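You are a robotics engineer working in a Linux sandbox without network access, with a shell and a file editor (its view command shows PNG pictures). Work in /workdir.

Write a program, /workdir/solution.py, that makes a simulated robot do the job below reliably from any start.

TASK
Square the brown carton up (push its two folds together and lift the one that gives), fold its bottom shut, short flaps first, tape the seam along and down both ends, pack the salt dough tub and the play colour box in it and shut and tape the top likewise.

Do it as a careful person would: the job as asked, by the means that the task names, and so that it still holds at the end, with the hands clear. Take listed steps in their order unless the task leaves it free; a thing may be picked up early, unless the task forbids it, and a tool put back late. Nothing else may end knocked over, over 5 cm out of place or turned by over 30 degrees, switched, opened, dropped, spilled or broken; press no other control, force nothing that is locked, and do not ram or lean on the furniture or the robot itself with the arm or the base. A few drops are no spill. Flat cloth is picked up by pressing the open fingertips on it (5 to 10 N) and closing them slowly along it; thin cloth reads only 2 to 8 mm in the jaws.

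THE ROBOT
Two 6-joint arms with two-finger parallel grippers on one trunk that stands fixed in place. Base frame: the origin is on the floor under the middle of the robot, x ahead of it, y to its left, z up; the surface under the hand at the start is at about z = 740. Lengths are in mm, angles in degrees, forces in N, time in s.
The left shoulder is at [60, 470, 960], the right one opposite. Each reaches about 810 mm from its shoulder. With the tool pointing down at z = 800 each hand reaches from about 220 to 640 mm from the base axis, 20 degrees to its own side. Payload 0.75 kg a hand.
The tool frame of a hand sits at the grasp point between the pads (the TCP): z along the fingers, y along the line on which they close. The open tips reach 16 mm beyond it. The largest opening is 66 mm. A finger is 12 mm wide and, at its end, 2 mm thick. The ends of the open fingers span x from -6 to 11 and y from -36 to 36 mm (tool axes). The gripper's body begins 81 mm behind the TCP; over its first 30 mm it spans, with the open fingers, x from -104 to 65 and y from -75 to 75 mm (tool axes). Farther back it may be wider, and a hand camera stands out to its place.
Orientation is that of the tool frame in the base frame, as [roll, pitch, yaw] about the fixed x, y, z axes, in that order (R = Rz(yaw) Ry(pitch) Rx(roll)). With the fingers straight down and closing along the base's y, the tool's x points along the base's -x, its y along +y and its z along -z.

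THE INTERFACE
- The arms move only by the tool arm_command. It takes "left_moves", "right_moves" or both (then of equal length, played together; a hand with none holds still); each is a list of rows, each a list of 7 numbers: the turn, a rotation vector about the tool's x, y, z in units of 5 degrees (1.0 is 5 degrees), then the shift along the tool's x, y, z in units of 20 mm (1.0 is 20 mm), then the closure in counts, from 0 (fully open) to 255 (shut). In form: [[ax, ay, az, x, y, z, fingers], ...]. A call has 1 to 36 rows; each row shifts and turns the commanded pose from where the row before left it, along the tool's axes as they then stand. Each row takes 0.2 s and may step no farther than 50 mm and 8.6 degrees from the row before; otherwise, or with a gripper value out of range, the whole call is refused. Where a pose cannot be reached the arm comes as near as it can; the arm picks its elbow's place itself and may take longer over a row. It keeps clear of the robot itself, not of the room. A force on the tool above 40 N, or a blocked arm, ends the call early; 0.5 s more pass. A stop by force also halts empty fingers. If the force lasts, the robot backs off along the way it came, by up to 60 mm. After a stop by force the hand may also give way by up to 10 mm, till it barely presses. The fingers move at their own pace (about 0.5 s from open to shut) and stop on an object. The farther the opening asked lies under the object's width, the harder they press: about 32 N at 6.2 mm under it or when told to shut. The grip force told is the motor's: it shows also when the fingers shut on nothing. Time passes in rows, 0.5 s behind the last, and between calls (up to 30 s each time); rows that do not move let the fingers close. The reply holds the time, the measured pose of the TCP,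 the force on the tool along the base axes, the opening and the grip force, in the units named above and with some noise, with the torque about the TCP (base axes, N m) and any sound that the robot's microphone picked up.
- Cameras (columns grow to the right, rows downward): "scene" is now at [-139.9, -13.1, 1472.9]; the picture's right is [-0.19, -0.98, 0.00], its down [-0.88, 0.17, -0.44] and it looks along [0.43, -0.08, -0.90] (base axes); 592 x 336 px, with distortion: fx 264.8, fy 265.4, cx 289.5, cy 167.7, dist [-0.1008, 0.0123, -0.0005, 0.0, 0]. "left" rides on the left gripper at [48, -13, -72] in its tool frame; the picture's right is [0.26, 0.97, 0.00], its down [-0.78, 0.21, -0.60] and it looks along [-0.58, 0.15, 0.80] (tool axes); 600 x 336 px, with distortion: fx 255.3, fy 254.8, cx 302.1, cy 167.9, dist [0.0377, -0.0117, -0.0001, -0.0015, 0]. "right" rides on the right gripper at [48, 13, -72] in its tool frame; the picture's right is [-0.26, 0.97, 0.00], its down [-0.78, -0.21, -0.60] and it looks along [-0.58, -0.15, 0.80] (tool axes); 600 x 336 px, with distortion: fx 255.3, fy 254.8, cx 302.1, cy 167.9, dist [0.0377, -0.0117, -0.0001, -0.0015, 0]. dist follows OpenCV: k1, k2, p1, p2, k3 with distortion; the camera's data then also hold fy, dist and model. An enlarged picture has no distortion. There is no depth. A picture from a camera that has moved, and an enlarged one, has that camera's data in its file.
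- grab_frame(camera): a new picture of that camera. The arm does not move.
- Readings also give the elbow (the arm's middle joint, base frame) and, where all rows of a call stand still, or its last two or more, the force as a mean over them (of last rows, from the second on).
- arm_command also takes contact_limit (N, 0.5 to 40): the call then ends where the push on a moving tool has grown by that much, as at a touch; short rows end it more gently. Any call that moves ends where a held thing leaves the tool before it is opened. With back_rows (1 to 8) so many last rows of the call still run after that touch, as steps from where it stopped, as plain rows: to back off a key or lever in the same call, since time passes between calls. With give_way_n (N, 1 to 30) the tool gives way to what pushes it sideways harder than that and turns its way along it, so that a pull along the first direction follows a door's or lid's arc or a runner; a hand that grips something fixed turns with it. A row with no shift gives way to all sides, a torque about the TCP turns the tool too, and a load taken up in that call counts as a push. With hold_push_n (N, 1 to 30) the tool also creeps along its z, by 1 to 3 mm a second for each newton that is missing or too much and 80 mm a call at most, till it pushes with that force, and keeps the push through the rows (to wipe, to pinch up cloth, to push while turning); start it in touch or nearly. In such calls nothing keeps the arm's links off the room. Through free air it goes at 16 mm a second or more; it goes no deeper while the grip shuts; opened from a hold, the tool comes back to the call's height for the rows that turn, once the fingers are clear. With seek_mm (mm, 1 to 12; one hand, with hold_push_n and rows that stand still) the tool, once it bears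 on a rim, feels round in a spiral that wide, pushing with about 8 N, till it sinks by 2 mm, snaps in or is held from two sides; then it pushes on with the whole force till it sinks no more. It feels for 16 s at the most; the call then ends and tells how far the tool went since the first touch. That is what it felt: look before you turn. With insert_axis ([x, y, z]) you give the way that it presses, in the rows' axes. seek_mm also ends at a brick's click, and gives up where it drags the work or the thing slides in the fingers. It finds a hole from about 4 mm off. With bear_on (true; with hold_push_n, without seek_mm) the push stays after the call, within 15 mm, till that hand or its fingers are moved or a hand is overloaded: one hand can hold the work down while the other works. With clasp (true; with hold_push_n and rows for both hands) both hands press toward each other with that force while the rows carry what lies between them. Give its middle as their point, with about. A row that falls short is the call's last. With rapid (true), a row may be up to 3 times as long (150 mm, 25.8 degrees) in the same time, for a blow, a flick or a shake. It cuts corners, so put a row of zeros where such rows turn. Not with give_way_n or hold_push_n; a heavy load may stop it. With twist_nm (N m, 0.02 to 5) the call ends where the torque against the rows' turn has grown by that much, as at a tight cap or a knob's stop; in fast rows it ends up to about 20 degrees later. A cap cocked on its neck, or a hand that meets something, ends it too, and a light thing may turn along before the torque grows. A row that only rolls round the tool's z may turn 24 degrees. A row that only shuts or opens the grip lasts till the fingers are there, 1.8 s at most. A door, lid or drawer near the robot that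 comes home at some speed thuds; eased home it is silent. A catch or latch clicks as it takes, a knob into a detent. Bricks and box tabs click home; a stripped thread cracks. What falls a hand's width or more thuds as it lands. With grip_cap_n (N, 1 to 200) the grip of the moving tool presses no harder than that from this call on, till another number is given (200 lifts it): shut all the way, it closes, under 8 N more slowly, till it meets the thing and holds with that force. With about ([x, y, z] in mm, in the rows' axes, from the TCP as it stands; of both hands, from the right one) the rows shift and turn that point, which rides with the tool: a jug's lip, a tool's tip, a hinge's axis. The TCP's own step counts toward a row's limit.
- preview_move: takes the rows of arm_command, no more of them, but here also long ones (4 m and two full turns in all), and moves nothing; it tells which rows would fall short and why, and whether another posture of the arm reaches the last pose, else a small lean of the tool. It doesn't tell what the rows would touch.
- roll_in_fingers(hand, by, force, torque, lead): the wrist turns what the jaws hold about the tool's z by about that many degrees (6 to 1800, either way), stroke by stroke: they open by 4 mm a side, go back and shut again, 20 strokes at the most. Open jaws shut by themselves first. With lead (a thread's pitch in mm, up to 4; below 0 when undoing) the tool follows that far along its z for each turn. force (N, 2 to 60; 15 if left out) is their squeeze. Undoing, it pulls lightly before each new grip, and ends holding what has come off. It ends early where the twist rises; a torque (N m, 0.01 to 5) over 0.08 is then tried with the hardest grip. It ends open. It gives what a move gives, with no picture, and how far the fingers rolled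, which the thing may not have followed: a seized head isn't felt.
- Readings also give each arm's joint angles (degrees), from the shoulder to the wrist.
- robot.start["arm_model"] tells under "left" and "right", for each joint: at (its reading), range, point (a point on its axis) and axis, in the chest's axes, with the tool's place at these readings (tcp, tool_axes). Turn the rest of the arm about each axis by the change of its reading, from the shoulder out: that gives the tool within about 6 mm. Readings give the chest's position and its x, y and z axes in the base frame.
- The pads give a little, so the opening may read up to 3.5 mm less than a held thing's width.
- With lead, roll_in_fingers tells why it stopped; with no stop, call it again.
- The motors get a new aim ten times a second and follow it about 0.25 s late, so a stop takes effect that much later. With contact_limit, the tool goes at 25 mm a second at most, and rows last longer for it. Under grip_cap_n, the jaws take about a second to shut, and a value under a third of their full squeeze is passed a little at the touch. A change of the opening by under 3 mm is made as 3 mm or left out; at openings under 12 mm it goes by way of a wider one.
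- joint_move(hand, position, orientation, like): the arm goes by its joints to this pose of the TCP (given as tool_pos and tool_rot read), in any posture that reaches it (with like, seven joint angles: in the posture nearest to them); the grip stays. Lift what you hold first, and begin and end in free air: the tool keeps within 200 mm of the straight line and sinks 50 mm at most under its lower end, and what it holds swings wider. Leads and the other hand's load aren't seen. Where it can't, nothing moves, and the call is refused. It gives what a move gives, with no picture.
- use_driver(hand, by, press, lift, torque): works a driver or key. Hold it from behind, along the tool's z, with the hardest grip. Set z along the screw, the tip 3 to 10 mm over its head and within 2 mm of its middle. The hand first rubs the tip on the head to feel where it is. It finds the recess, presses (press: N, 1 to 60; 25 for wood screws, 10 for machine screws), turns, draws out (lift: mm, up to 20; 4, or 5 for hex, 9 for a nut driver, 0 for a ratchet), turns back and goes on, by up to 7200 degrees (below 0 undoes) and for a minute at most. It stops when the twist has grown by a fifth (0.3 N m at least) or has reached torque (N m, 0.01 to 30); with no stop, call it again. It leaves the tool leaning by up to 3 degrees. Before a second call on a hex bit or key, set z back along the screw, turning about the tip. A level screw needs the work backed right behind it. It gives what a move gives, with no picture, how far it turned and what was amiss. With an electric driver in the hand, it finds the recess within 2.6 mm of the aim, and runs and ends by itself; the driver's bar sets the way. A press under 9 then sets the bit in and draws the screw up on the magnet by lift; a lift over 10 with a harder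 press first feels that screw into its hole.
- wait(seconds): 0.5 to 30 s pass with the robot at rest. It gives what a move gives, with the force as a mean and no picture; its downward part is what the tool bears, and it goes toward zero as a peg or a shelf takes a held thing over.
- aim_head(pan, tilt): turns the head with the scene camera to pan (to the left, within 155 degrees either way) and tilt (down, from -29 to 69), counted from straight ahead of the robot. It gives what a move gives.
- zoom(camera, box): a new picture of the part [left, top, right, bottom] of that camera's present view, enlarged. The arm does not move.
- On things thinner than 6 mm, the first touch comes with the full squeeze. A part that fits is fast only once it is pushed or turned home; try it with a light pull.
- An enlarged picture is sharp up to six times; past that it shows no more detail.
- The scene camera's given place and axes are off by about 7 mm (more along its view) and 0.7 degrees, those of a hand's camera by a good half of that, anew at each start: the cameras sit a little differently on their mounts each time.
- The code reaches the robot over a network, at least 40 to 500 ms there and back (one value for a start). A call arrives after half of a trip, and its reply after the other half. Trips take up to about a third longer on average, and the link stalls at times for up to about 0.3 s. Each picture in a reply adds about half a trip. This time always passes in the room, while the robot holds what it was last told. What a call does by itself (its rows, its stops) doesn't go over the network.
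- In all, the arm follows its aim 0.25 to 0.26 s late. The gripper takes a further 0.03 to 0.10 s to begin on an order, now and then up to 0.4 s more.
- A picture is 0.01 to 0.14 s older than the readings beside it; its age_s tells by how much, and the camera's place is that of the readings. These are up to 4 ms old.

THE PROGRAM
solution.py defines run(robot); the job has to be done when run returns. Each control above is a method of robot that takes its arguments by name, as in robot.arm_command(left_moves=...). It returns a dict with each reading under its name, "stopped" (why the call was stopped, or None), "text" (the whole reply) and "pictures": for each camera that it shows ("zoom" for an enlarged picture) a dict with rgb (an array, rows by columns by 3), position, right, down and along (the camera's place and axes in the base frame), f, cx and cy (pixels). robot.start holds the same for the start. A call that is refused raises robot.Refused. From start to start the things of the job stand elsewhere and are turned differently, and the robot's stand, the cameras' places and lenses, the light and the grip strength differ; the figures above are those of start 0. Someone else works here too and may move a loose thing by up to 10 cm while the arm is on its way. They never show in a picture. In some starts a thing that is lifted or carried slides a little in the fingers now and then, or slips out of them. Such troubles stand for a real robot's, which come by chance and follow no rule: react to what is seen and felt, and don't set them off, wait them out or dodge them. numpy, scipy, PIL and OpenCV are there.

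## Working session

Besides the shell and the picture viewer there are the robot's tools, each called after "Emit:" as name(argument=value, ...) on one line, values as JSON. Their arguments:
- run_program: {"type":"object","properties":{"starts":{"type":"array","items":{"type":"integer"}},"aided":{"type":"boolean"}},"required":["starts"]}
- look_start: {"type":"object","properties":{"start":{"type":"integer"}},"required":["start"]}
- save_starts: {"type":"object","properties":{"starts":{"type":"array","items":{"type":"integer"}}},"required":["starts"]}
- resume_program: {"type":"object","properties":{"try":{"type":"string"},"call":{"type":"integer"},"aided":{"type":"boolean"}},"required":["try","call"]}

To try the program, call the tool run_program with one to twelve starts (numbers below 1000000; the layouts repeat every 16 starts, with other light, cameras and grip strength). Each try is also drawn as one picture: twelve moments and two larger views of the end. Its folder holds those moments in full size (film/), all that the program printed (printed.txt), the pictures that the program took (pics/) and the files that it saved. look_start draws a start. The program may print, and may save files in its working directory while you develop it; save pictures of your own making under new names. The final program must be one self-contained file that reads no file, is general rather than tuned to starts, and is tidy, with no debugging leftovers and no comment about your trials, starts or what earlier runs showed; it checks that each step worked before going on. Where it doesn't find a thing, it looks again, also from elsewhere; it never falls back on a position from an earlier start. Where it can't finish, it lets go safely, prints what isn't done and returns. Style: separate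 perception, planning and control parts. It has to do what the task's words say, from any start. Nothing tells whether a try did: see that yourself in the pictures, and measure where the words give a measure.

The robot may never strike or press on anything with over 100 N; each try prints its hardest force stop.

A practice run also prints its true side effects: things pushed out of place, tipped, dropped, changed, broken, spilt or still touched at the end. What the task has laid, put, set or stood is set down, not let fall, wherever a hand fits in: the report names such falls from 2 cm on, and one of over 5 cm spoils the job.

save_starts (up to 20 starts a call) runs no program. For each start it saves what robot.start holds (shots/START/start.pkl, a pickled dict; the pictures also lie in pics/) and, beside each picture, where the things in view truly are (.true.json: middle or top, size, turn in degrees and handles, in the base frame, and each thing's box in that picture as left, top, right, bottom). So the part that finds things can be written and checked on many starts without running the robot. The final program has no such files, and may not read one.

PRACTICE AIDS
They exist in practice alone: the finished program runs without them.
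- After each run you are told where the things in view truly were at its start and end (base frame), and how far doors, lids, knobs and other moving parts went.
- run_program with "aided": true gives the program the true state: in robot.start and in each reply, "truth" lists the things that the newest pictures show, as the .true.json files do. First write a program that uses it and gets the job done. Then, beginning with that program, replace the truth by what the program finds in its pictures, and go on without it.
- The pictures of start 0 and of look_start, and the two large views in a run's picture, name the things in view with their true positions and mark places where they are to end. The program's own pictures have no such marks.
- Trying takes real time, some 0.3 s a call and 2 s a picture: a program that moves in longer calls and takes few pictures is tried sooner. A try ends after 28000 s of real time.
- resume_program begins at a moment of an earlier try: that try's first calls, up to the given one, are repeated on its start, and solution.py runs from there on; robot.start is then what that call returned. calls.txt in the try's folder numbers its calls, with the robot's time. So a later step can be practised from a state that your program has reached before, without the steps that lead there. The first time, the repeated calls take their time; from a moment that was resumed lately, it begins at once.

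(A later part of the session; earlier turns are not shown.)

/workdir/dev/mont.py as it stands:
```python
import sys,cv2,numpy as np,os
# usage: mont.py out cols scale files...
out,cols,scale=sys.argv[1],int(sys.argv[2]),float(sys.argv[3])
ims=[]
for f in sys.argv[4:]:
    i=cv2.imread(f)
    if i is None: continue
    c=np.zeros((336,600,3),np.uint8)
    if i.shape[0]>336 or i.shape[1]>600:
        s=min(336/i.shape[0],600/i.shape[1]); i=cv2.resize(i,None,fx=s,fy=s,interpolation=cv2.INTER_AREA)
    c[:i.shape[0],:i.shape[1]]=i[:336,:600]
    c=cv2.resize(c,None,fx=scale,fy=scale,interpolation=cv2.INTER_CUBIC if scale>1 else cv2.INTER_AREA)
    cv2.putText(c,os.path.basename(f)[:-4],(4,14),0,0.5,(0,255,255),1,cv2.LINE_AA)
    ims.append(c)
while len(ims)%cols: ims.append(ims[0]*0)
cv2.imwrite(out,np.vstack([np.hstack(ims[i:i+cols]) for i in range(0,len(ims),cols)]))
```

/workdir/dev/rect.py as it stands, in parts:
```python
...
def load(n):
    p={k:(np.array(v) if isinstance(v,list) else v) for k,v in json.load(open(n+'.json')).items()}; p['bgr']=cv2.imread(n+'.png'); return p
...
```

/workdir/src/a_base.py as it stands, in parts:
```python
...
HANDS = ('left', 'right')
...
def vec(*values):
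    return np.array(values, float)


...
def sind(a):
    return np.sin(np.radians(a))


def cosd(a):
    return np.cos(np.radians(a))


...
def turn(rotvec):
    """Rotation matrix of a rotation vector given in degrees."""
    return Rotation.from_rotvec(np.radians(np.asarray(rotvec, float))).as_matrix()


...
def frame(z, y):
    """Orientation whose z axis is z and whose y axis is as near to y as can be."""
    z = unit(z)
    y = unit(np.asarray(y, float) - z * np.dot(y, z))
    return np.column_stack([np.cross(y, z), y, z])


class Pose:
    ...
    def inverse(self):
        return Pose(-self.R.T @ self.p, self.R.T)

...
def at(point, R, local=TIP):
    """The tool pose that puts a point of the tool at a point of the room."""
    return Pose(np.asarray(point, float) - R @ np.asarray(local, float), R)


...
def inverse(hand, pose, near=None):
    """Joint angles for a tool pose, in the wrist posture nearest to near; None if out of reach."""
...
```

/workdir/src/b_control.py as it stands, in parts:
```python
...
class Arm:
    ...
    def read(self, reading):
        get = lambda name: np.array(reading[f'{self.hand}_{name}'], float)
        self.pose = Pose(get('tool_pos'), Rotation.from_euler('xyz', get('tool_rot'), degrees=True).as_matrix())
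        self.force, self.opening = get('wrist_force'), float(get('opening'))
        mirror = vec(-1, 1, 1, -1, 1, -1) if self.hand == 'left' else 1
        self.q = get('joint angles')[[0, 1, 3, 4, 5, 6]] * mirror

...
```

View /workdir/view/m.png

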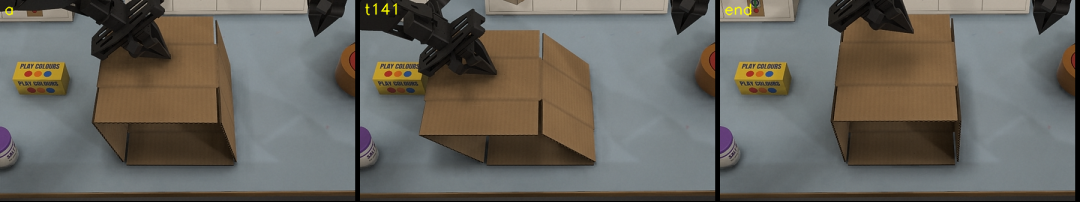

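```bash
cd /workdir; ls; cat src/a_base.py src/b_control.py
```

```text
__pycache__
dev
pics
runs
shots
solution.py
src
start0
view
"""Square up a flat carton, shut and tape its bottom, pack it, shut and tape its top."""
import cv2
import numpy as np
from scipy.optimize import least_squares
from scipy.spatial.transform import Rotation

# ======================================================================== geometry

X, Y, Z = np.eye(3)
HANDS = ('left', 'right')


class Failed(Exception):
    """A step did not work and cannot be made good."""


def vec(*values):
    return np.array(values, float)


def unit(v):
    v = np.asarray(v, float)
    return v / np.linalg.norm(v)


def sind(a):
    return np.sin(np.radians(a))


def cosd(a):
    return np.cos(np.radians(a))


def wrap(angle, period=360.0):
    return (angle + period / 2) % period - period / 2


def turn(rotvec):
    """Rotation matrix of a rotation vector given in degrees."""
    return Rotation.from_rotvec(np.radians(np.asarray(rotvec, float))).as_matrix()


def rotvec(R):
    return np.degrees(Rotation.from_matrix(R).as_rotvec())


def frame(z, y):
    """Orientation whose z axis is z and whose y axis is as near to y as can be."""
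    z = unit(z)
    y = unit(np.asarray(y, float) - z * np.dot(y, z))
    return np.column_stack([np.cross(y, z), y, z])


class Pose:
    """A rigid placement: position p in mm and orientation R."""

    def __init__(self, p=(0, 0, 0), R=np.eye(3)):
        self.p, self.R = np.array(p, float), np.array(R, float)

    def __call__(self, *local):
        return self.p + self.R @ np.ravel(local)

    def __mul__(self, other):
        return Pose(self(other.p), self.R @ other.R)

    def __add__(self, shift):
        return Pose(self.p + np.asarray(shift, float), self.R)

    def __sub__(self, shift):
        return self + -np.asarray(shift, float)

    def inverse(self):
        return Pose(-self.R.T @ self.p, self.R.T)

    def turned(self, rotation, centre):
        R = turn(rotation)
        return Pose(centre + R @ (self.p - centre), R @ self.R)

    def toward(self, other, share):
        return Pose(self.p + (other.p - self.p) * share,
                    self.R @ turn(rotvec(self.R.T @ other.R) * share))


DOWN = frame(-Z, Y)
TIP = vec(0, 0, 16)


def at(point, R, local=TIP):
    """The tool pose that puts a point of the tool at a point of the room."""
    return Pose(np.asarray(point, float) - R @ np.asarray(local, float), R)


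# ======================================================================== arm model

SHOULDER = {'left': vec(60, 470, 960), 'right': vec(60, -470, 960)}
UPPER_ARM, FOREARM, HAND, ELBOW_BEND = 305.9, 300.0, 199.7, 11.23
JOINT_LOW = vec(-175, -104, 2, -175, -105, -175)
JOINT_HIGH = vec(175, 70, 178, 175, 126, 175)
STIFFNESS = vec(85, 300, 250, 200, 200, 15) * np.pi / 180
PLAY_FIXED, PLAY_PER_LEVER = vec(0.32, 0.19, 0.55, 0.2, 0.15, 0.36), vec(0, 1.55, 0, 0, 0, 0)
SAG_PER_LEVER = vec(0, 3.05, 2.0, 4.8, 2.0, 0)
MASS_SHARES = np.array([[0, 0.35, 0, 0, 0, 0], [0, 0.25, 0.5, 0, 0, 0], [0, 0.4, 0.5, 1, 1, 0]])


def about_z(a):
    c, s = cosd(a), sind(a)
    return np.array([[c, -s, 0], [s, c, 0], [0, 0, 1]])


def about_y(a):
    c, s = cosd(a), sind(a)
    return np.array([[c, 0, s], [0, 1, 0], [-s, 0, c]])


def forward(hand, q):
    """Tool pose, joint axes and a point on each axis at the joint angles q."""
    waist = about_z(q[0])
    upper = waist @ about_y(q[1])
    fore = upper @ about_y(q[2])
    rolled = fore @ about_z(q[3])
    pitched = rolled @ about_y(q[4])
    tool = pitched @ about_z(q[5])
    base = SHOULDER[hand]
    elbow = base + upper @ vec(sind(ELBOW_BEND), 0, cosd(ELBOW_BEND)) * UPPER_ARM
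    wrist = elbow + fore[:, 2] * FOREARM
    axes = np.array([Z, waist[:, 1], waist[:, 1], fore[:, 2], rolled[:, 1], tool[:, 2]])
    return Pose(wrist + tool[:, 2] * HAND, tool), axes, np.array([base, base, elbow, wrist, wrist, wrist])


def inverse(hand, pose, near=None):
    """Joint angles for a tool pose, in the wrist posture nearest to near; None if out of reach."""
    w = pose.p - pose.R[:, 2] * HAND - SHOULDER[hand]
    cos_elbow = (w @ w - UPPER_ARM ** 2 - FOREARM ** 2) / (2 * UPPER_ARM * FOREARM)
    if abs(cos_elbow) > 1:
        return None
    elbow = np.degrees(np.arccos(cos_elbow))
    waist = np.degrees(np.arctan2(w[1], w[0]))
    shoulder = np.degrees(np.arctan2(np.hypot(w[0], w[1]), w[2])
                          - np.arctan2(FOREARM * sind(elbow), UPPER_ARM + FOREARM * cosd(elbow))) - ELBOW_BEND
    M = (about_z(waist) @ about_y(shoulder + elbow + ELBOW_BEND)).T @ pose.R
    roll, pitch, spin = np.degrees([np.arctan2(M[1, 2], M[0, 2]), np.arccos(np.clip(M[2, 2], -1, 1)),
                                    np.arctan2(M[2, 1], -M[2, 0])])
    q = vec(waist, shoulder, elbow + ELBOW_BEND, roll, pitch, spin)
    if near is None:
        return q
    flipped = vec(*q[:3], wrap(roll + 180), -pitch, wrap(spin + 180))
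    return min((q, flipped), key=lambda c: np.abs(wrap(c - near)).sum())


def joint_margin(hand, pose, near=None):
    """Degrees left to the nearest joint limit or to the stretched elbow; below zero if out of reach."""
    q = inverse(hand, pose, near)
    if q is None:
        return -99.0
    return min((q - JOINT_LOW).min(), (JOINT_HIGH - q).min(), q[2] - ELBOW_BEND - 8)


def yielding(hand, q, push):
    """How far each joint trails its command: by load when the tool exerts push, and by friction."""
    pose, axes, points = forward(hand, q)
    moment = lambda place, force: np.einsum('ij,ij->i', axes, np.cross((place - points) / 1000, force))
    masses = points[2], points[3], points[3] + pose.R[:, 2] * 100
    lever = sum(share * moment(place, -Z) for share, place in zip(MASS_SHARES, masses))
    return moment(pose.p, push) / STIFFNESS - SAG_PER_LEVER * lever, PLAY_FIXED + PLAY_PER_LEVER * np.abs(lever)


# ======================================================================== control

OPEN, SHUT = 0, 255
RESTING_FORCE, SINKING_FORCE = vec(0, 0, -1.7), 4.5


class Arm:
    """What the program knows of one arm: its aim, its command and the play in its joints."""

    def __init__(self, hand, reading):
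        self.hand = hand
        self.read(reading)
        self.closure, self.push = OPEN if self.opening > 60 else SHUT, np.zeros(3)
        self.rebase()

    def read(self, reading):
        get = lambda name: np.array(reading[f'{self.hand}_{name}'], float)
        self.pose = Pose(get('tool_pos'), Rotation.from_euler('xyz', get('tool_rot'), degrees=True).as_matrix())
        self.force, self.opening = get('wrist_force'), float(get('opening'))
        mirror = vec(-1, 1, 1, -1, 1, -1) if self.hand == 'left' else 1
        self.q = get('joint angles')[[0, 1, 3, 4, 5, 6]] * mirror

    def felt_command(self):
        """Where the command must stand, to judge by the measured pose and the motors' force."""
        q = self.measured_joints()
        return forward(self.hand, q + yielding(self.hand, q, RESTING_FORCE - self.force)[0])[0]

    def measured_joints(self):
        q = inverse(self.hand, self.pose, self.q)
        return self.q if q is None else q

    def rebase(self, command=None):
        """Aim at the measured pose, after the robot has set its command by itself."""
        self.aim, self.q_aim, self.trim = self.pose, self.measured_joints(), np.zeros(6)
        self.command = command or self.felt_command()
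        lead, friction = yielding(self.hand, self.q_aim, self.push)
        q_command = inverse(self.hand, self.command, self.q_aim)
        self.play = np.zeros(6) if q_command is None else np.clip(wrap(q_command - self.q_aim - lead) / friction, -1, 1)

    def row_to(self, aim):
        """One row that brings the tool to aim, allowing for load and friction in the joints."""
        q = inverse(self.hand, aim, self.q_aim)
        if q is None:
            raise Failed(f'the {self.hand} hand cannot reach {aim.p.round()}')
        self.play = np.clip(self.play + wrap(q - self.q_aim) / 0.15, -1, 1)
        self.aim, self.q_aim = aim, q
        lead, friction = yielding(self.hand, q, self.push)
        step = self.command.inverse() * forward(self.hand, q + lead + friction * self.play + self.trim)[0]
        shift, spin = step.p, rotvec(step.R)
        shift = shift * min(1, 49.5 / max(np.linalg.norm(shift), 1e-9))
        spin = spin * min(1, 8.5 / max(np.linalg.norm(spin), 1e-9))
        self.command = self.command * Pose(shift, turn(spin))
        return [*map(float, spin / 5), *map(float, shift / 20), int(self.closure)]

    def point(self, local=TIP):
        return self.pose(local)


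class Rig:
    """The robot's two arms and its cameras."""

    def __init__(self, robot):
        self.robot = robot
        self.arms = {hand: Arm(hand, robot.start) for hand in HANDS}
        self.left, self.right = self.arms['left'], self.arms['right']
        self.reply = robot.start

    def call(self, name, **arguments):
        self.reply = getattr(self.robot, name)(**arguments)
        if 'left_tool_pos' in self.reply:
            for arm in self.arms.values():
                arm.read(self.reply)
        return self.reply

    def swing(self, arm, pose):
        """Go to a pose by the joints, through free air."""
        q = inverse(arm.hand, pose)
        if q is None:
            raise Failed(f'the {arm.hand} hand cannot reach {pose.p.round()}')
        command = forward(arm.hand, q + yielding(arm.hand, q, arm.push)[0])[0]
        like = q * (vec(-1, 1, 1, -1, 1, -1) if arm.hand == 'left' else 1)
        self.call('joint_move', hand=arm.hand, position=command.p.tolist(),
                  orientation=Rotation.from_matrix(command.R).as_euler('xyz', degrees=True).tolist(),
                  like=np.insert(like, 2, 0).tolist())
        arm.rebase(None if self.reply['stopped'] else command)

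    def move(self, paths, step=30.0, spin=6.0, ease=True, **options):
        """Lead one arm or both through lists of poses, in step with each other. True unless stopped."""
        paths = {arm: [path] if isinstance(path, Pose) else list(path) for arm, path in paths.items()}
        legs = max(len(path) for path in paths.values())
        last = {arm: arm.aim for arm in paths}
        moments = []
        for leg in range(legs):
            goal = {arm: path[min(leg, len(path) - 1)] for arm, path in paths.items()}
            length = max(max(np.linalg.norm(goal[arm].p - last[arm].p) / step,
                             np.linalg.norm(rotvec(last[arm].R.T @ goal[arm].R)) / spin) for arm in paths)
            count = max(1, int(np.ceil(length - 1e-6)))
            shares = list(np.arange(1, count + 1) / count)
            if ease and leg == legs - 1 and length * step / count > 12:
                shares.insert(-1, 1 - 0.2 / count)
            moments += [{arm: last[arm].toward(goal[arm], share) for arm in paths} for share in shares]
            last = goal
        return all(self.play(moments[i:i + 36], **options) for i in range(0, len(moments), 36))

    def play(self, moments, **options):
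        """Send one call's worth of aims, and keep track of the command if the call ends early."""
        arms = list(moments[0])
        trail = {arm: [arm.command] for arm in arms}
        rows = {f'{arm.hand}_moves': [] for arm in arms}
        for moment in moments:
            for arm in arms:
                rows[f'{arm.hand}_moves'].append(arm.row_to(moment[arm]))
                trail[arm].append(arm.command)
        reply = self.call('arm_command', **rows, **options)
        stopped = reply['stopped']
        if stopped and "row's line" in stopped:
            row = min(int(stopped.split('row')[1].split()[0].strip(':;,')), len(moments))
            for arm in arms:
                start, end = trail[arm][row - 1], trail[arm][row]
                way = end.p - start.p
                share = (arm.felt_command().p - start.p) @ way / max(way @ way, 1e-9)
                arm.rebase(Pose(start.p + way * share, start.toward(end, np.clip(share, 0, 1)).R))
        elif stopped:
            for arm in self.arms.values():
                arm.rebase()
        short = [arm for arm in arms if f'{arm.hand} hand out of reach' in reply['text']]
        for arm in short:
            arm.rebase()
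        return not stopped and not short

    def settle(self, *arms, within=1.5, tries=3):
        """Trim the joints till the tool rests where it is aimed."""
        for _ in range(tries):
            off = [arm for arm in arms if np.linalg.norm(arm.point() - arm.aim(TIP)) > within]
            if not off:
                break
            for arm in off:
                error = wrap(arm.q_aim - arm.measured_joints())
                wrong = np.abs(error) > 0.07
                back = wrong & (error * arm.play < 0)
                arm.trim += np.where(wrong, error, 0)
                arm.play = np.where(back, np.sign(error) * 0.7, arm.play)
            self.play([{arm: arm.aim for arm in off}])

    def grip(self, arm, closure, **options):
        arm.closure = closure
        self.call('arm_command', **{f'{arm.hand}_moves': [[0, 0, 0, 0, 0, 0, int(closure)]]}, **options)
        return arm.opening

    def press(self, arm, push):
        """Stand still and exert this force."""
        arm.push = np.array(push, float)
        return self.move({arm: [arm.aim, arm.aim]})

    def touch(self, arm, depth, force=3.5):
        """Sink by depth at the most, till the tool meets something. True if it did."""
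        friction_to_come = max(0.0, SINKING_FORCE - arm.push[2] - arm.force[2])
        return not self.move({arm: arm.aim - depth * Z}, step=4, ease=False, contact_limit=force + friction_to_come)
```

```bash
cd /workdir; cat dev/dbg.py dev/x.sh dev/last.sh; for r in 030 032 034; do echo "#### $r"; awk '/^def run/{f=1} f' runs/${r}_*/solution.py; done
```

```text
# ---- debugging helpers (development only)
import json as _json
np.set_printoptions(precision=1,suppress=True,linewidth=200)
LOG=open('log.txt','w')
def log(*a): print(*a,file=LOG,flush=True)
def save(name,pic):
    cv2.imwrite(name+'.png',pic['rgb'][:,:,::-1])
    _json.dump({k:(v.tolist() if hasattr(v,'tolist') else v) for k,v in pic.items() if k!='rgb'},open(name+'.json','w'))
def _proj(pic,P):
    d=np.array(P,float)-pic['position']; x,y=(d@pic['right'])/(d@pic['along']),(d@pic['down'])/(d@pic['along'])
    k=pic.get('dist',[0]*5); r2=x*x+y*y; s=1+k[0]*r2+k[1]*r2*r2
    return pic['cx']+pic['f']*x*s,pic['cy']+pic.get('fy',pic['f'])*y*s
TRUTH={}; _last={}
_call=Rig.call
def _logged(self,name,**kw):
    r=_call(self,name,**kw)
    for t in r.get('truth') or []: TRUTH[t['name']]=t
    if 'scene' in (r.get('pictures') or {}): _last['scene']=r['pictures']['scene']
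    notes=[l[:150] for l in r['text'].split('\n') if l and not l.startswith(('left_','right_','clock','chest','head','right joints','left joints','stops so far')) and name not in('zoom','grab_frame') and "row's line" not in l]
    if notes: log('   !',name,*notes)
    return r
Rig.call=_logged
def show(rig,arm,tag='',t=TIP):
    log(f"{rig.reply.get('clock',0):6.1f} {tag} {arm.hand[0]}",arm.point(t),'err',arm.point(t)-arm.aim(t),rotvec(arm.pose.R@arm.aim.R.T),'F',arm.force,'op',arm.opening)
def carton(tag=''):
    c=TRUTH.get('brown carton')
    log('   T',tag,c and (c['centre'],c['yaw'],c['tilt']),' '.join(''.join(w[0] for w in n.split()[2:])+'=%.0f'%t['now'] for n,t in sorted(TRUTH.items()) if 'now' in t and 'carton' in n))
def look(rig,name,P=None,w=80):
    if P is None or 'scene' not in _last:
        pic=rig.call('grab_frame',camera='scene')['pictures']['scene']
    if P is not None:
        pic=_last['scene']; u,v=_proj(pic,P); H,W=pic['rgb'].shape[:2]; h=w*.566
        u=np.clip(u,w,W-w); v=np.clip(v,h,H-h)
        pic=rig.call('zoom',camera='scene',box=[int(u-w),int(v-h),int(u+w),int(v+h)])['pictures']['zoom']
    save(name,pic); carton(name); return pic
def true_frame():
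    c=TRUTH['brown carton']; return Pose(c['centre'][:2]+[0.],about_z(c['yaw']+90))
def true_gun(arm=None):
    g=TRUTH['red tape gun']; c=np.array(g['centre']); h=np.array(g['handles'][0])
    if arm is None: return Pose(c,about_z(g['yaw']))
    best=None
    for s in (1,-1):
        y=arm.pose.R[:,1]*s; x=unit(c-h); x=unit(x-y*(x@y)); R0=np.column_stack([x,y,np.cross(x,y)])
        def res(w):
            R=turn(w)@R0
            return np.r_[R@vec(-93,-18,0)-(h-c),np.degrees(np.arccos(np.clip(R[2,2],-1,1)))-g['tilt'],(R[:,1]-y)*3]
        r=least_squares(res,np.zeros(3)+.01)
        if best is None or r.cost<best[0]: best=(r.cost,turn(r.x)@R0)
    return Pose(c,best[1])
def gunlog(arm,tag=''):
    G=true_gun(arm); L=arm.pose.inverse()*G; g=TRUTH['red tape gun']
    log('   G',tag,g['centre'],g['yaw'],g['tilt'],'X',G.R[:,0]*100,'Z',G.R[:,2]*100,'tcp in gun',L.inverse().p,'toolz',L.R[2]*100,'roller',G(141.5,-50.5,0))
    return G
_init=Rig.__init__
def _init2(self,robot):
    _init(self,robot)
    for t in robot.start.get('truth') or []: TRUTH[t['name']]=t
Rig.__init__=_init2
#!/bin/bash
# build an experiment: base + control + debug + stdin
cd /workdir; cat src/a_base.py src/b_control.py $EXTRA dev/dbg.py - > solution.py; python3 -m py_compile solution.py
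#!/bin/bash
# show the last run's log and a montage: last.sh cols scale files...
cd /workdir; d=$(ls -d runs/*|tail -1); echo $d $(wc -l < $d/calls.txt) calls; cut -c1-175 $d/log.txt | tail -${N:-200}; tail -3 $d/printed.txt
python3 -c "import cv2,numpy as np; cv2.imwrite('view/m.png',np.zeros((8,8,3),'uint8'))"
cd $d; if [ $# -gt 0 ]; then c=$1; s=$2; shift 2; f=$(for i in "$@"; do [ -f $i ] && echo $i; [ -f $i.png ] && echo $i.png; done); [ -n "$f" ] && python3 ../../dev/mont.py ../../view/m.png $c $s $f; fi; true
#### 030
def run(robot):
    rig=Rig(robot); L,R=rig.left,rig.right
    rig.swing(L,Pose((330,250,1000),DOWN)); rig.swing(R,Pose((330,-330,980),DOWN))
    rig.call('aim_head',pan=0,tilt=52); look(rig,'s0')
    C=true_frame(); t=np.array(TRUTH['salt dough tub']['centre'])
    p=vec(t[0],t[1],782)
    rig.move({L:at(p+70*Z,DOWN)}); rig.settle(L); rig.move({L:at(p,DOWN)},step=15); rig.grip(L,SHUT,grip_cap_n=20); rig.grip(L,SHUT); show(rig,L,'tub')
    q=vec(300,340,782)
    rig.move({L:[at(p+15*Z,DOWN),at(q+15*Z,DOWN)]}); show(rig,L,'carry'); rig.move({L:at(q,DOWN)},step=8); rig.grip(L,OPEN,grip_cap_n=200); rig.move({L:at(q+120*Z,DOWN)})
    L.closure=R.closure=SHUT
    RL=C.R@turn([-42,0,0])@DOWN; RR=C.R@turn([12,0,0])@DOWN
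    rig.move({L:[at(C(0,130,860),RL),at(C(0,115,762),RL)],R:[at(C(0,-255,860),RR),at(C(0,-255,762),RR)]})
    rig.touch(L,40); rig.touch(R,40); show(rig,L,'touch'); show(rig,R,'touch')
    zl,zr=L.point()[2],R.point()[2]
    L.push=vec(0,0,-2)
    rig.move({L:at(C(0,99,zl),RL),R:[at(C(0,-255,zr+3),RR),at(C(0,-240,zr+3),RR)]},step=8); show(rig,L,'in'); show(rig,R,'in'); look(rig,'in',C(0,-60,780),100)
    F=14
    L.push=C.R@vec(0,-F,-3); R.push=C.R@vec(0,F,0); rig.move({L:[L.aim]*2,R:[R.aim]*2}); show(rig,L,'push'); show(rig,R,'push'); look(rig,'push',C(0,-60,780),100)
    y0=C.inverse()(R.point())[1]; yl=C.inverse()(L.point())[1]
    for th in (6,10,15,22,30,45,60,75,86):
        F=np.interp(th,(6,15,30,60),(14,10,5,2.5))
        c=vec(0,-100-140*cosd(th),140*sind(th)); d=unit(vec(0,100,0)-c)
        R.push=C.R@d*F; L.push=-C.R@vec(0,d[1]*F,3)
        rig.move({R:at(C(0,y0+140*(1-cosd(th))-3.5*sind(th),zr+3+140*(sind(th)-sind(2))),RR),L:at(C(0,yl,zl),RL)},step=10); show(rig,R,f'th{th}'); look(rig,f't{th}',C(0,-60,780),100)
    R.push=L.push=np.zeros(3)
    rig.move({R:[at(C(0,-100-140*cosd(th)-10,zr+140*sind(th)),RR) for th in (75,60,45)]},step=10); look(rig,'rel',C(0,-60,780),100)
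    rig.move({R:R.aim+vec(0,-30,80),L:[L.aim+vec(0,15,10),L.aim+vec(0,40,100)]}); rig.call('wait',seconds=5); look(rig,'end',C(0,-60,780),100)
#### 032
def run(robot):
    rig=Rig(robot); L,R=rig.left,rig.right
    look(rig,'s0'); C=true_frame()
    R.push=vec(0,2.5,-1); R.rebase(); L.rebase()
    K=vec(0,6.5,7); log('contact',R.point(K),'corner',C(0,-100-140*cosd(82)-3.5,747+140*sind(82)))
    P0=R.point(K)+vec(0,140*cosd(82),-140*sind(82))
    P=lambda th:P0+vec(0,-140*cosd(th),140*sind(th))
    RR=lambda t:turn([t,0,0])@DOWN
    rig.move({R:at(P(86),RR(0),K)},step=5,spin=3); R.push=vec(0,2.5,-7); rig.move({R:at(P(93),RR(-5),K)},step=5,spin=3); show(rig,R,'lean',K); look(rig,'a',C(0,0,780),100)
    rig.move({L:[L.aim+vec(0,30,10),L.aim+vec(-60,120,200)]}); look(rig,'b',C(0,0,780),100)
    for th in (105,120,135,150,160):
        R.push=vec(0,np.interp(th,(90,130),(2.5,0)),-np.interp(th,(90,130),(7,4)))
        rig.move({R:at(P(th),RR(np.interp(th,(100,150),(-5,15))),K)},step=8,spin=3); show(rig,R,f'th{th}',K); look(rig,f't{th}',C(0,0,780),100)
    rig.call('wait',seconds=10); look(rig,'w',C(0,0,780),100)
    R.push=np.zeros(3)
    rig.move({R:[at(P(th),RR(15),K) for th in (145,130,115,100,85)]},step=10); look(rig,'rel',C(0,0,780),100)
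    rig.move({R:R.aim+vec(0,-40,60)}); look(rig,'end',C(0,0,780),100); rig.call('wait',seconds=30); look(rig,'end',C(0,0,780),100)
#### 034
def run(robot):
    rig=Rig(robot); L,R=rig.left,rig.right
    look(rig,'s0'); C=true_frame()
    R.push=vec(0,1.5,-6); R.rebase(); L.rebase()
    RL=turn([-40,0,0])@DOWN
    P=lambda th:C(0,-25-140*cosd(th),747+140*sind(th))
    rig.move({L:[at(vec(350,200,960),RL),at(P(105)+20*Z,RL)]}); rig.touch(L,40); show(rig,L,'touch')
    dz=L.point()[2]-P(105)[2]
    rig.press(L,(0,1.5,-6)); R.push=np.zeros(3); rig.move({R:[R.aim+vec(0,-20,10),R.aim+vec(0,-150,60)]}); look(rig,'a',C(0,0,780),100)
    for hold in (5,30,60):
        for th in (120,135,141):
            L.push=vec(0,0,-np.interp(th,(110,140),(6,4)))
            rig.move({L:at(P(th)+dz*Z,RL)},step=8,spin=3); look(rig,f't{th}',C(0,0,780),100)
        show(rig,L,f'th{th}')
        for _ in range(max(1,hold//30)): rig.call('wait',seconds=min(hold,30))
        look(rig,'w',C(0,0,780),100)
        L.push=np.zeros(3)
        rig.move({L:[at(P(th)+(dz+(141-th)*.15)*Z,RL) for th in (130,115,100)]+[at(P(90)+30*Z,RL)]},step=10); look(rig,f'rel{hold}',C(0,0,780),100)
        rig.call('wait',seconds=20); look(rig,'end',C(0,0,780),100); C=true_frame()
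        th=TRUTH['brown carton left wall']['now']
        rig.move({L:at(P(th)+dz*Z,RL)},step=8); rig.press(L,(0,2.5,-9))
        rig.move({L:at(P(105)+dz*Z,RL)},step=8)
    L.push=np.zeros(3); rig.move({L:[at(P(90)+(dz+3)*Z,RL),at(P(90)+60*Z,RL)]},step=10); look(rig,'end',C(0,0,780),100)
```

View /workdir/start0/pics/000_scene.png

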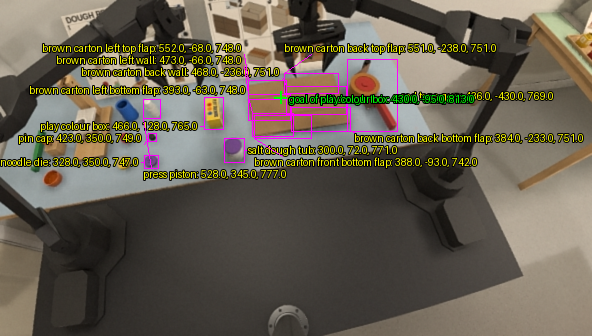

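```bash
cd /workdir; cat shots/12/pics/000_scene.true.json | python3 -c "
import json,sys
d=json.load(sys.stdin)
for t in (d if isinstance(d,list) else d.get('things',d)): print(t)
"; ls runs/034_start12; tail -5 runs/034_start12/calls.txt; cat dev/lay.py | head -30; python3 dev/lay.py
```

```text
{'name': 'brown carton', 'centre': [403.0, 5.0, 742.0], 'size': [200.0, 96.0, 4.0], 'yaw': -90.0, 'tilt': 0, 'foot_top_z': [740.0, 743.0]}
{'name': 'salt dough tub', 'centre': [442.0, 196.0, 771.0], 'size': [56.0, 56.0, 63.0], 'yaw': 13.0, 'tilt': 0, 'foot_top_z': [740.0, 803.0], 'box': [180, 173, 201, 195]}
{'name': 'brown carton inside', 'top': [361.0, 5.0, 813.0], 'size': [188.0, 128.0], 'yaw': -90.0}
{'name': 'play colour box', 'centre': [466.0, 296.0, 765.0], 'size': [95.0, 45.0, 50.0], 'yaw': -91.0, 'tilt': 0, 'foot_top_z': [740.0, 790.0], 'box': [145, 174, 179, 197]}
{'name': 'brown carton back bottom flap', 'centre': [319.0, -135.0, 751.0], 'handles': [[292.0, -167.0, 751.0]], 'moves': 'turns', 'axis': [0.0, -1.0, 0.0], 'pivot': [355.0, -135.0, 751.0], 'now': 0.0, 'shut_open': [90.0, 0.0], 'box': [265, 186, 328, 216]}
{'name': 'brown carton back wall', 'centre': [403.0, -135.0, 751.0], 'moves': 'turns', 'axis': [-1.0, 0.0, 0.0], 'pivot': [403.0, -235.0, 749.0], 'now': 178.0, 'shut_open': [90.0, 0.0], 'box': [259, 164, 324, 197]}
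{'name': 'brown carton front bottom flap', 'centre': [319.0, 5.0, 742.0], 'handles': [[292.0, 37.0, 742.0]], 'moves': 'turns', 'axis': [0.0, 1.0, 0.0], 'pivot': [355.0, 5.0, 742.0], 'now': 0.0, 'shut_open': [90.0, 0.0], 'box': [224, 198, 286, 226]}
{'name': 'brown carton left bottom flap', 'centre': [323.0, 35.0, 748.0], 'handles': [[296.0, 13.0, 749.0]], 'moves': 'turns', 'axis': [0.0, -1.0, 0.03], 'pivot': [359.0, 35.0, 748.0], 'now': 0.0, 'shut_open': [90.0, 0.0], 'box': [223, 196, 267, 225]}
{'name': 'brown carton back top flap', 'centre': [487.0, -135.0, 751.0], 'handles': [[514.0, -135.0, 751.0]], 'moves': 'turns', 'axis': [0.0, 1.0, 0.0], 'pivot': [451.0, -135.0, 751.0], 'now': 0.0, 'shut_open': [90.0, 0.0], 'box': [257, 150, 314, 174]}
{'name': 'brown carton left wall', 'centre': [403.0, 35.0, 748.0], 'moves': 'turns', 'axis': [-1.0, 0.0, 0.0], 'pivot': [403.0, -35.0, 749.0], 'now': 2.0, 'shut_open': [90.0, 0.0], 'box': [220, 175, 264, 205]}
{'name': 'brown carton front top flap', 'centre': [487.0, 5.0, 742.0], 'handles': [[514.0, 5.0, 742.0]], 'moves': 'turns', 'axis': [0.0, -1.0, 0.0], 'pivot': [451.0, 5.0, 742.0], 'now': 0.0, 'shut_open': [90.0, 0.0]}
{'name': 'brown carton left top flap', 'centre': [483.0, 35.0, 748.0], 'handles': [[510.0, 35.0, 748.0]], 'moves': 'turns', 'axis': [0.0, 1.0, -0.03], 'pivot': [447.0, 35.0, 748.0], 'now': 0.0, 'shut_open': [90.0, 0.0], 'box': [219, 160, 258, 183]}
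{'name': 'pin cap', 'centre': [423.0, 450.0, 749.0], 'size': [22.0, 22.0, 18.0], 'yaw': 90.0, 'tilt': 0, 'foot_top_z': [740.0, 758.0], 'box': [114, 202, 123, 211]}
{'name': 'press piston', 'centre': [528.0, 445.0, 777.0], 'size': [35.0, 35.0, 75.0], 'yaw': 90.0, 'tilt': 0, 'foot_top_z': [740.0, 815.0], 'box': [112, 168, 129, 186]}
{'name': 'noodle die', 'centre': [328.0, 450.0, 747.0], 'size': [43.0, 43.0, 15.0], 'yaw': 90.0, 'tilt': 0, 'foot_top_z': [740.0, 755.0], 'box': [105, 225, 121, 239]}
{'name': 'red tape gun', 'centre': [442.0, -371.0, 769.0], 'size': [307.0, 125.0, 58.0], 'yaw': 10.0, 'tilt': 0, 'foot_top_z': [740.0, 798.0], 'handles': [[353.0, -404.0, 769.0]], 'box': [329, 120, 383, 190]}
a.json
a.png
calls.txt
end.json
end.png
film
film.png
log.txt
pics
printed.txt
rel30.json
rel30.png
rel5.json
rel5.png
rel60.json
rel60.png
s0.json
s0.png
solution.py
t120.json
t120.png
t135.json
t135.png
t141.json
t141.png
w.json
w.png
95 247.3 s arm_command
96 248.3 s arm_command
97 249.7 s arm_command
98 252.5 s arm_command
99 252.5 s zoom
import json,glob,numpy as np
for s in range(16):
    T={}
    for f in glob.glob(f'shots/{s}/pics/*.true.json'):
        t=json.load(open(f))
        for e in (t if isinstance(t,list) else t.get('things')): T[e['name']]=e
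    f=lambda n:(f"({T[n]['centre'][0]:4.0f},{T[n]['centre'][1]:5.0f},{T[n].get('yaw',0):5.0f})" if n in T else '       -          ')
    oth=[f"{n.split()[-1]}({e['centre'][0]:.0f},{e['centre'][1]:.0f})" for n,e in T.items() if 'carton' not in n and n not in('salt dough tub','play colour box','red tape gun') and 'centre' in e]
    print(f'{s:2d} C',f('brown carton'),'tub',f('salt dough tub'),'box',f('play colour box'),'gun',f('red tape gun'),'leaf',f('carton leaflet'),' '.join(oth))
 0 C ( 472,  -96,  -92) tub ( 300,   72,  142) box ( 466,  128, -179) gun ( 436, -430,    5) leaf        -           die(328,350) cap(423,350) piston(528,345)
 1 C ( 351, -128, -100) tub ( 336,   49,  167) box ( 486,  142,  160) gun        -           leaf ( 599, -149,  -92) cap(373,300) die(278,300) piston(478,295)
 2 C        -           tub ( 374,  152, -129) box ( 578,  174,   20) gun        -           leaf        -           dish(378,740) pin(493,745) block(493,745) lever(506,825) stand(536,615) die(388,490)
 3 C        -           tub ( 433,   96,  100) box ( 479,  200,   19) gun        -           leaf        -           pin(443,695) block(443,695) dish(328,690) lever(456,775) stand(485,565) die(338,440)
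 4 C ( 405,   51,  -97) tub ( 414,  315,  116) box ( 372,  217,   -7) gun        -           leaf ( 625,  -40, -101) cap(373,450) die(278,450) piston(478,445)
 5 C ( 506, -174,  -85) tub ( 336,   -3,  124) box ( 523,  153,  -84) gun ( 487, -513,   -3) leaf        -           die(328,300) cap(423,300) piston(528,295)
 6 C ( 364,   16,  -81) tub ( 613,  196,   31) box ( 430,  217,   10) gun        -           leaf        -           die(378,350) cap(473,350) die(388,440) piston(578,345)
 7 C        -           tub ( 358,  201,  104) box ( 471,  241,  -55) gun ( 527, -363,   17) leaf ( 729,   11,  -78) die(378,450)
 8 C ( 482,  -61,  -67) tub ( 392,  213,  165) box ( 493,  262,   35) gun ( 517, -432,   -4) leaf        -           die(378,350) cap(473,350) die(388,440)
 9 C        -           tub ( 347,  111,  157) box ( 456,   36, -143) gun        -           leaf ( 645, -233,  -90) cap(373,250) die(278,250) piston(478,245) knob(383,340) die(288,340)
10 C ( 365,  -69, -111) tub ( 327,  167,  158) box ( 461,  174,   99) gun        -           leaf        -           piston(478,395) cap(373,400) die(278,400) barrel(488,485)
11 C ( 403, -195,  -90) tub ( 414,   79,   88) box ( 519,  -40, -175) gun ( 442, -571,   10) leaf        -           die(328,250) cap(423,250) piston(528,245)
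12 C ( 403,    5,  -90) tub ( 442,  196,   13) box ( 466,  296,  -91) gun ( 442, -371,   10) leaf        -           cap(423,450) piston(528,445) die(328,450)
13 C        -           tub ( 321,   33,  117) box ( 523,   30,   80) gun        -           leaf        -           pin(443,645) block(443,645) dish(328,640) lever(456,725) stand(486,515)
14 C        -           tub ( 338,   45, -177) box ( 340,  219,  -21) gun ( 469, -436,   -1) leaf        -           die(328,350) cap(423,350) piston(528,345) die(338,440)
15 C        -           tub ( 492,   74,  126) box ( 373,  150, -126) gun ( 473, -427,   20) leaf        -           die(378,350) cap(473,350) piston(578,345) die(388,440)
```

```bash
cd /workdir; cat > /tmp/k1.py <<'EOF'
exec(open('src/a_base.py').read())
np.set_printoptions(precision=0,suppress=True,linewidth=200)
def cl(c,tau,rho,t,hand,up):
    a=vec(cosd(tau),sind(tau),0); n=turn(a*rho)@Z; s=1 if hand=='left' else -1
    z=-s*a*cosd(t)-n*sind(t); x=(n*cosd(t)-s*a*sind(t))*up
    return at(c+s*a*103.5,frame(z,np.cross(z,x)))
for hand in HANDS:
  for up in (1,-1):
    print(hand,'camera up' if up>0 else 'camera down')
    for c,tau,rho,t in [((400,18,813),90,-20,35),((380,0,890),90,25,30),((350,-70,859),120,70,25),((350,-70,859),120,0,35),((350,-70,900),120,-90,10),((350,-70,800),120,180,-40),((350,-70,900),120,90,10)]:
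        p=cl(vec(*c),tau,rho,t,hand,up); print('  ',c,tau,rho,t,inverse(hand,p))
EOF
python3 /tmp/k1.py
```

```text
left camera up
   (400, 18, 813) 90 -20 35 [ -30.   29.  122. -112.   41.   -8.]
   (380, 0, 890) 90 25 30 [-26.  28. 107. -78.  63. -80.]
   (350, -70, 859) 120 70 25 [ -48.   35.  126. -141.   66.  -84.]
   (350, -70, 859) 120 0 35 [-63.  19. 124. 172.  19.   6.]
   (350, -70, 900) 120 -90 10 [-71.  31. 130. 158.  73.  97.]
   (350, -70, 800) 120 180 -40 [ -63.   28.  122.  173.   20. -175.]
   (350, -70, 900) 120 90 10 [ -56.   31.  131. -166.   73.  -94.]
left camera down
   (400, 18, 813) 90 -20 35 [ -30.   29.  122. -112.   41.  172.]
   (380, 0, 890) 90 25 30 [-26.  28. 107. -78.  63. 100.]
   (350, -70, 859) 120 70 25 [ -48.   35.  126. -141.   66.   96.]
   (350, -70, 859) 120 0 35 [ -63.   19.  124.  172.   19. -174.]
   (350, -70, 900) 120 -90 10 [-71.  31. 130. 158.  73. -83.]
   (350, -70, 800) 120 180 -40 [-63.  28. 122. 173.  20.   5.]
   (350, -70, 900) 120 90 10 [ -56.   31.  131. -166.   73.   86.]
right camera up
   (400, 18, 813) 90 -20 35 [ 35.  31. 117. 115.  38.  10.]
   (380, 0, 890) 90 25 30 [ 26.  28. 107.  78.  63.  80.]
   (350, -70, 859) 120 70 25 [ 20.  62.  61.  63. 113. 121.]
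   (350, -70, 859) 120 0 35 [20. 36. 93. 56. 76. 53.]
   (350, -70, 900) 120 -90 10 [ 15.  43. 100.  86.  93. -53.]
   (350, -70, 800) 120 180 -40 [  22.   41.   93.   55.   68. -130.]
   (350, -70, 900) 120 90 10 [ 17.  52.  78.  74. 107. 137.]
right camera down
   (400, 18, 813) 90 -20 35 [  35.   31.  117.  115.   38. -170.]
   (380, 0, 890) 90 25 30 [  26.   28.  107.   78.   63. -100.]
   (350, -70, 859) 120 70 25 [ 20.  62.  61.  63. 113. -59.]
   (350, -70, 859) 120 0 35 [  20.   36.   93.   56.   76. -127.]
   (350, -70, 900) 120 -90 10 [ 15.  43. 100.  86.  93. 127.]
   (350, -70, 800) 120 180 -40 [22. 41. 93. 55. 68. 50.]
   (350, -70, 900) 120 90 10 [ 17.  52.  78.  74. 107. -43.]
```

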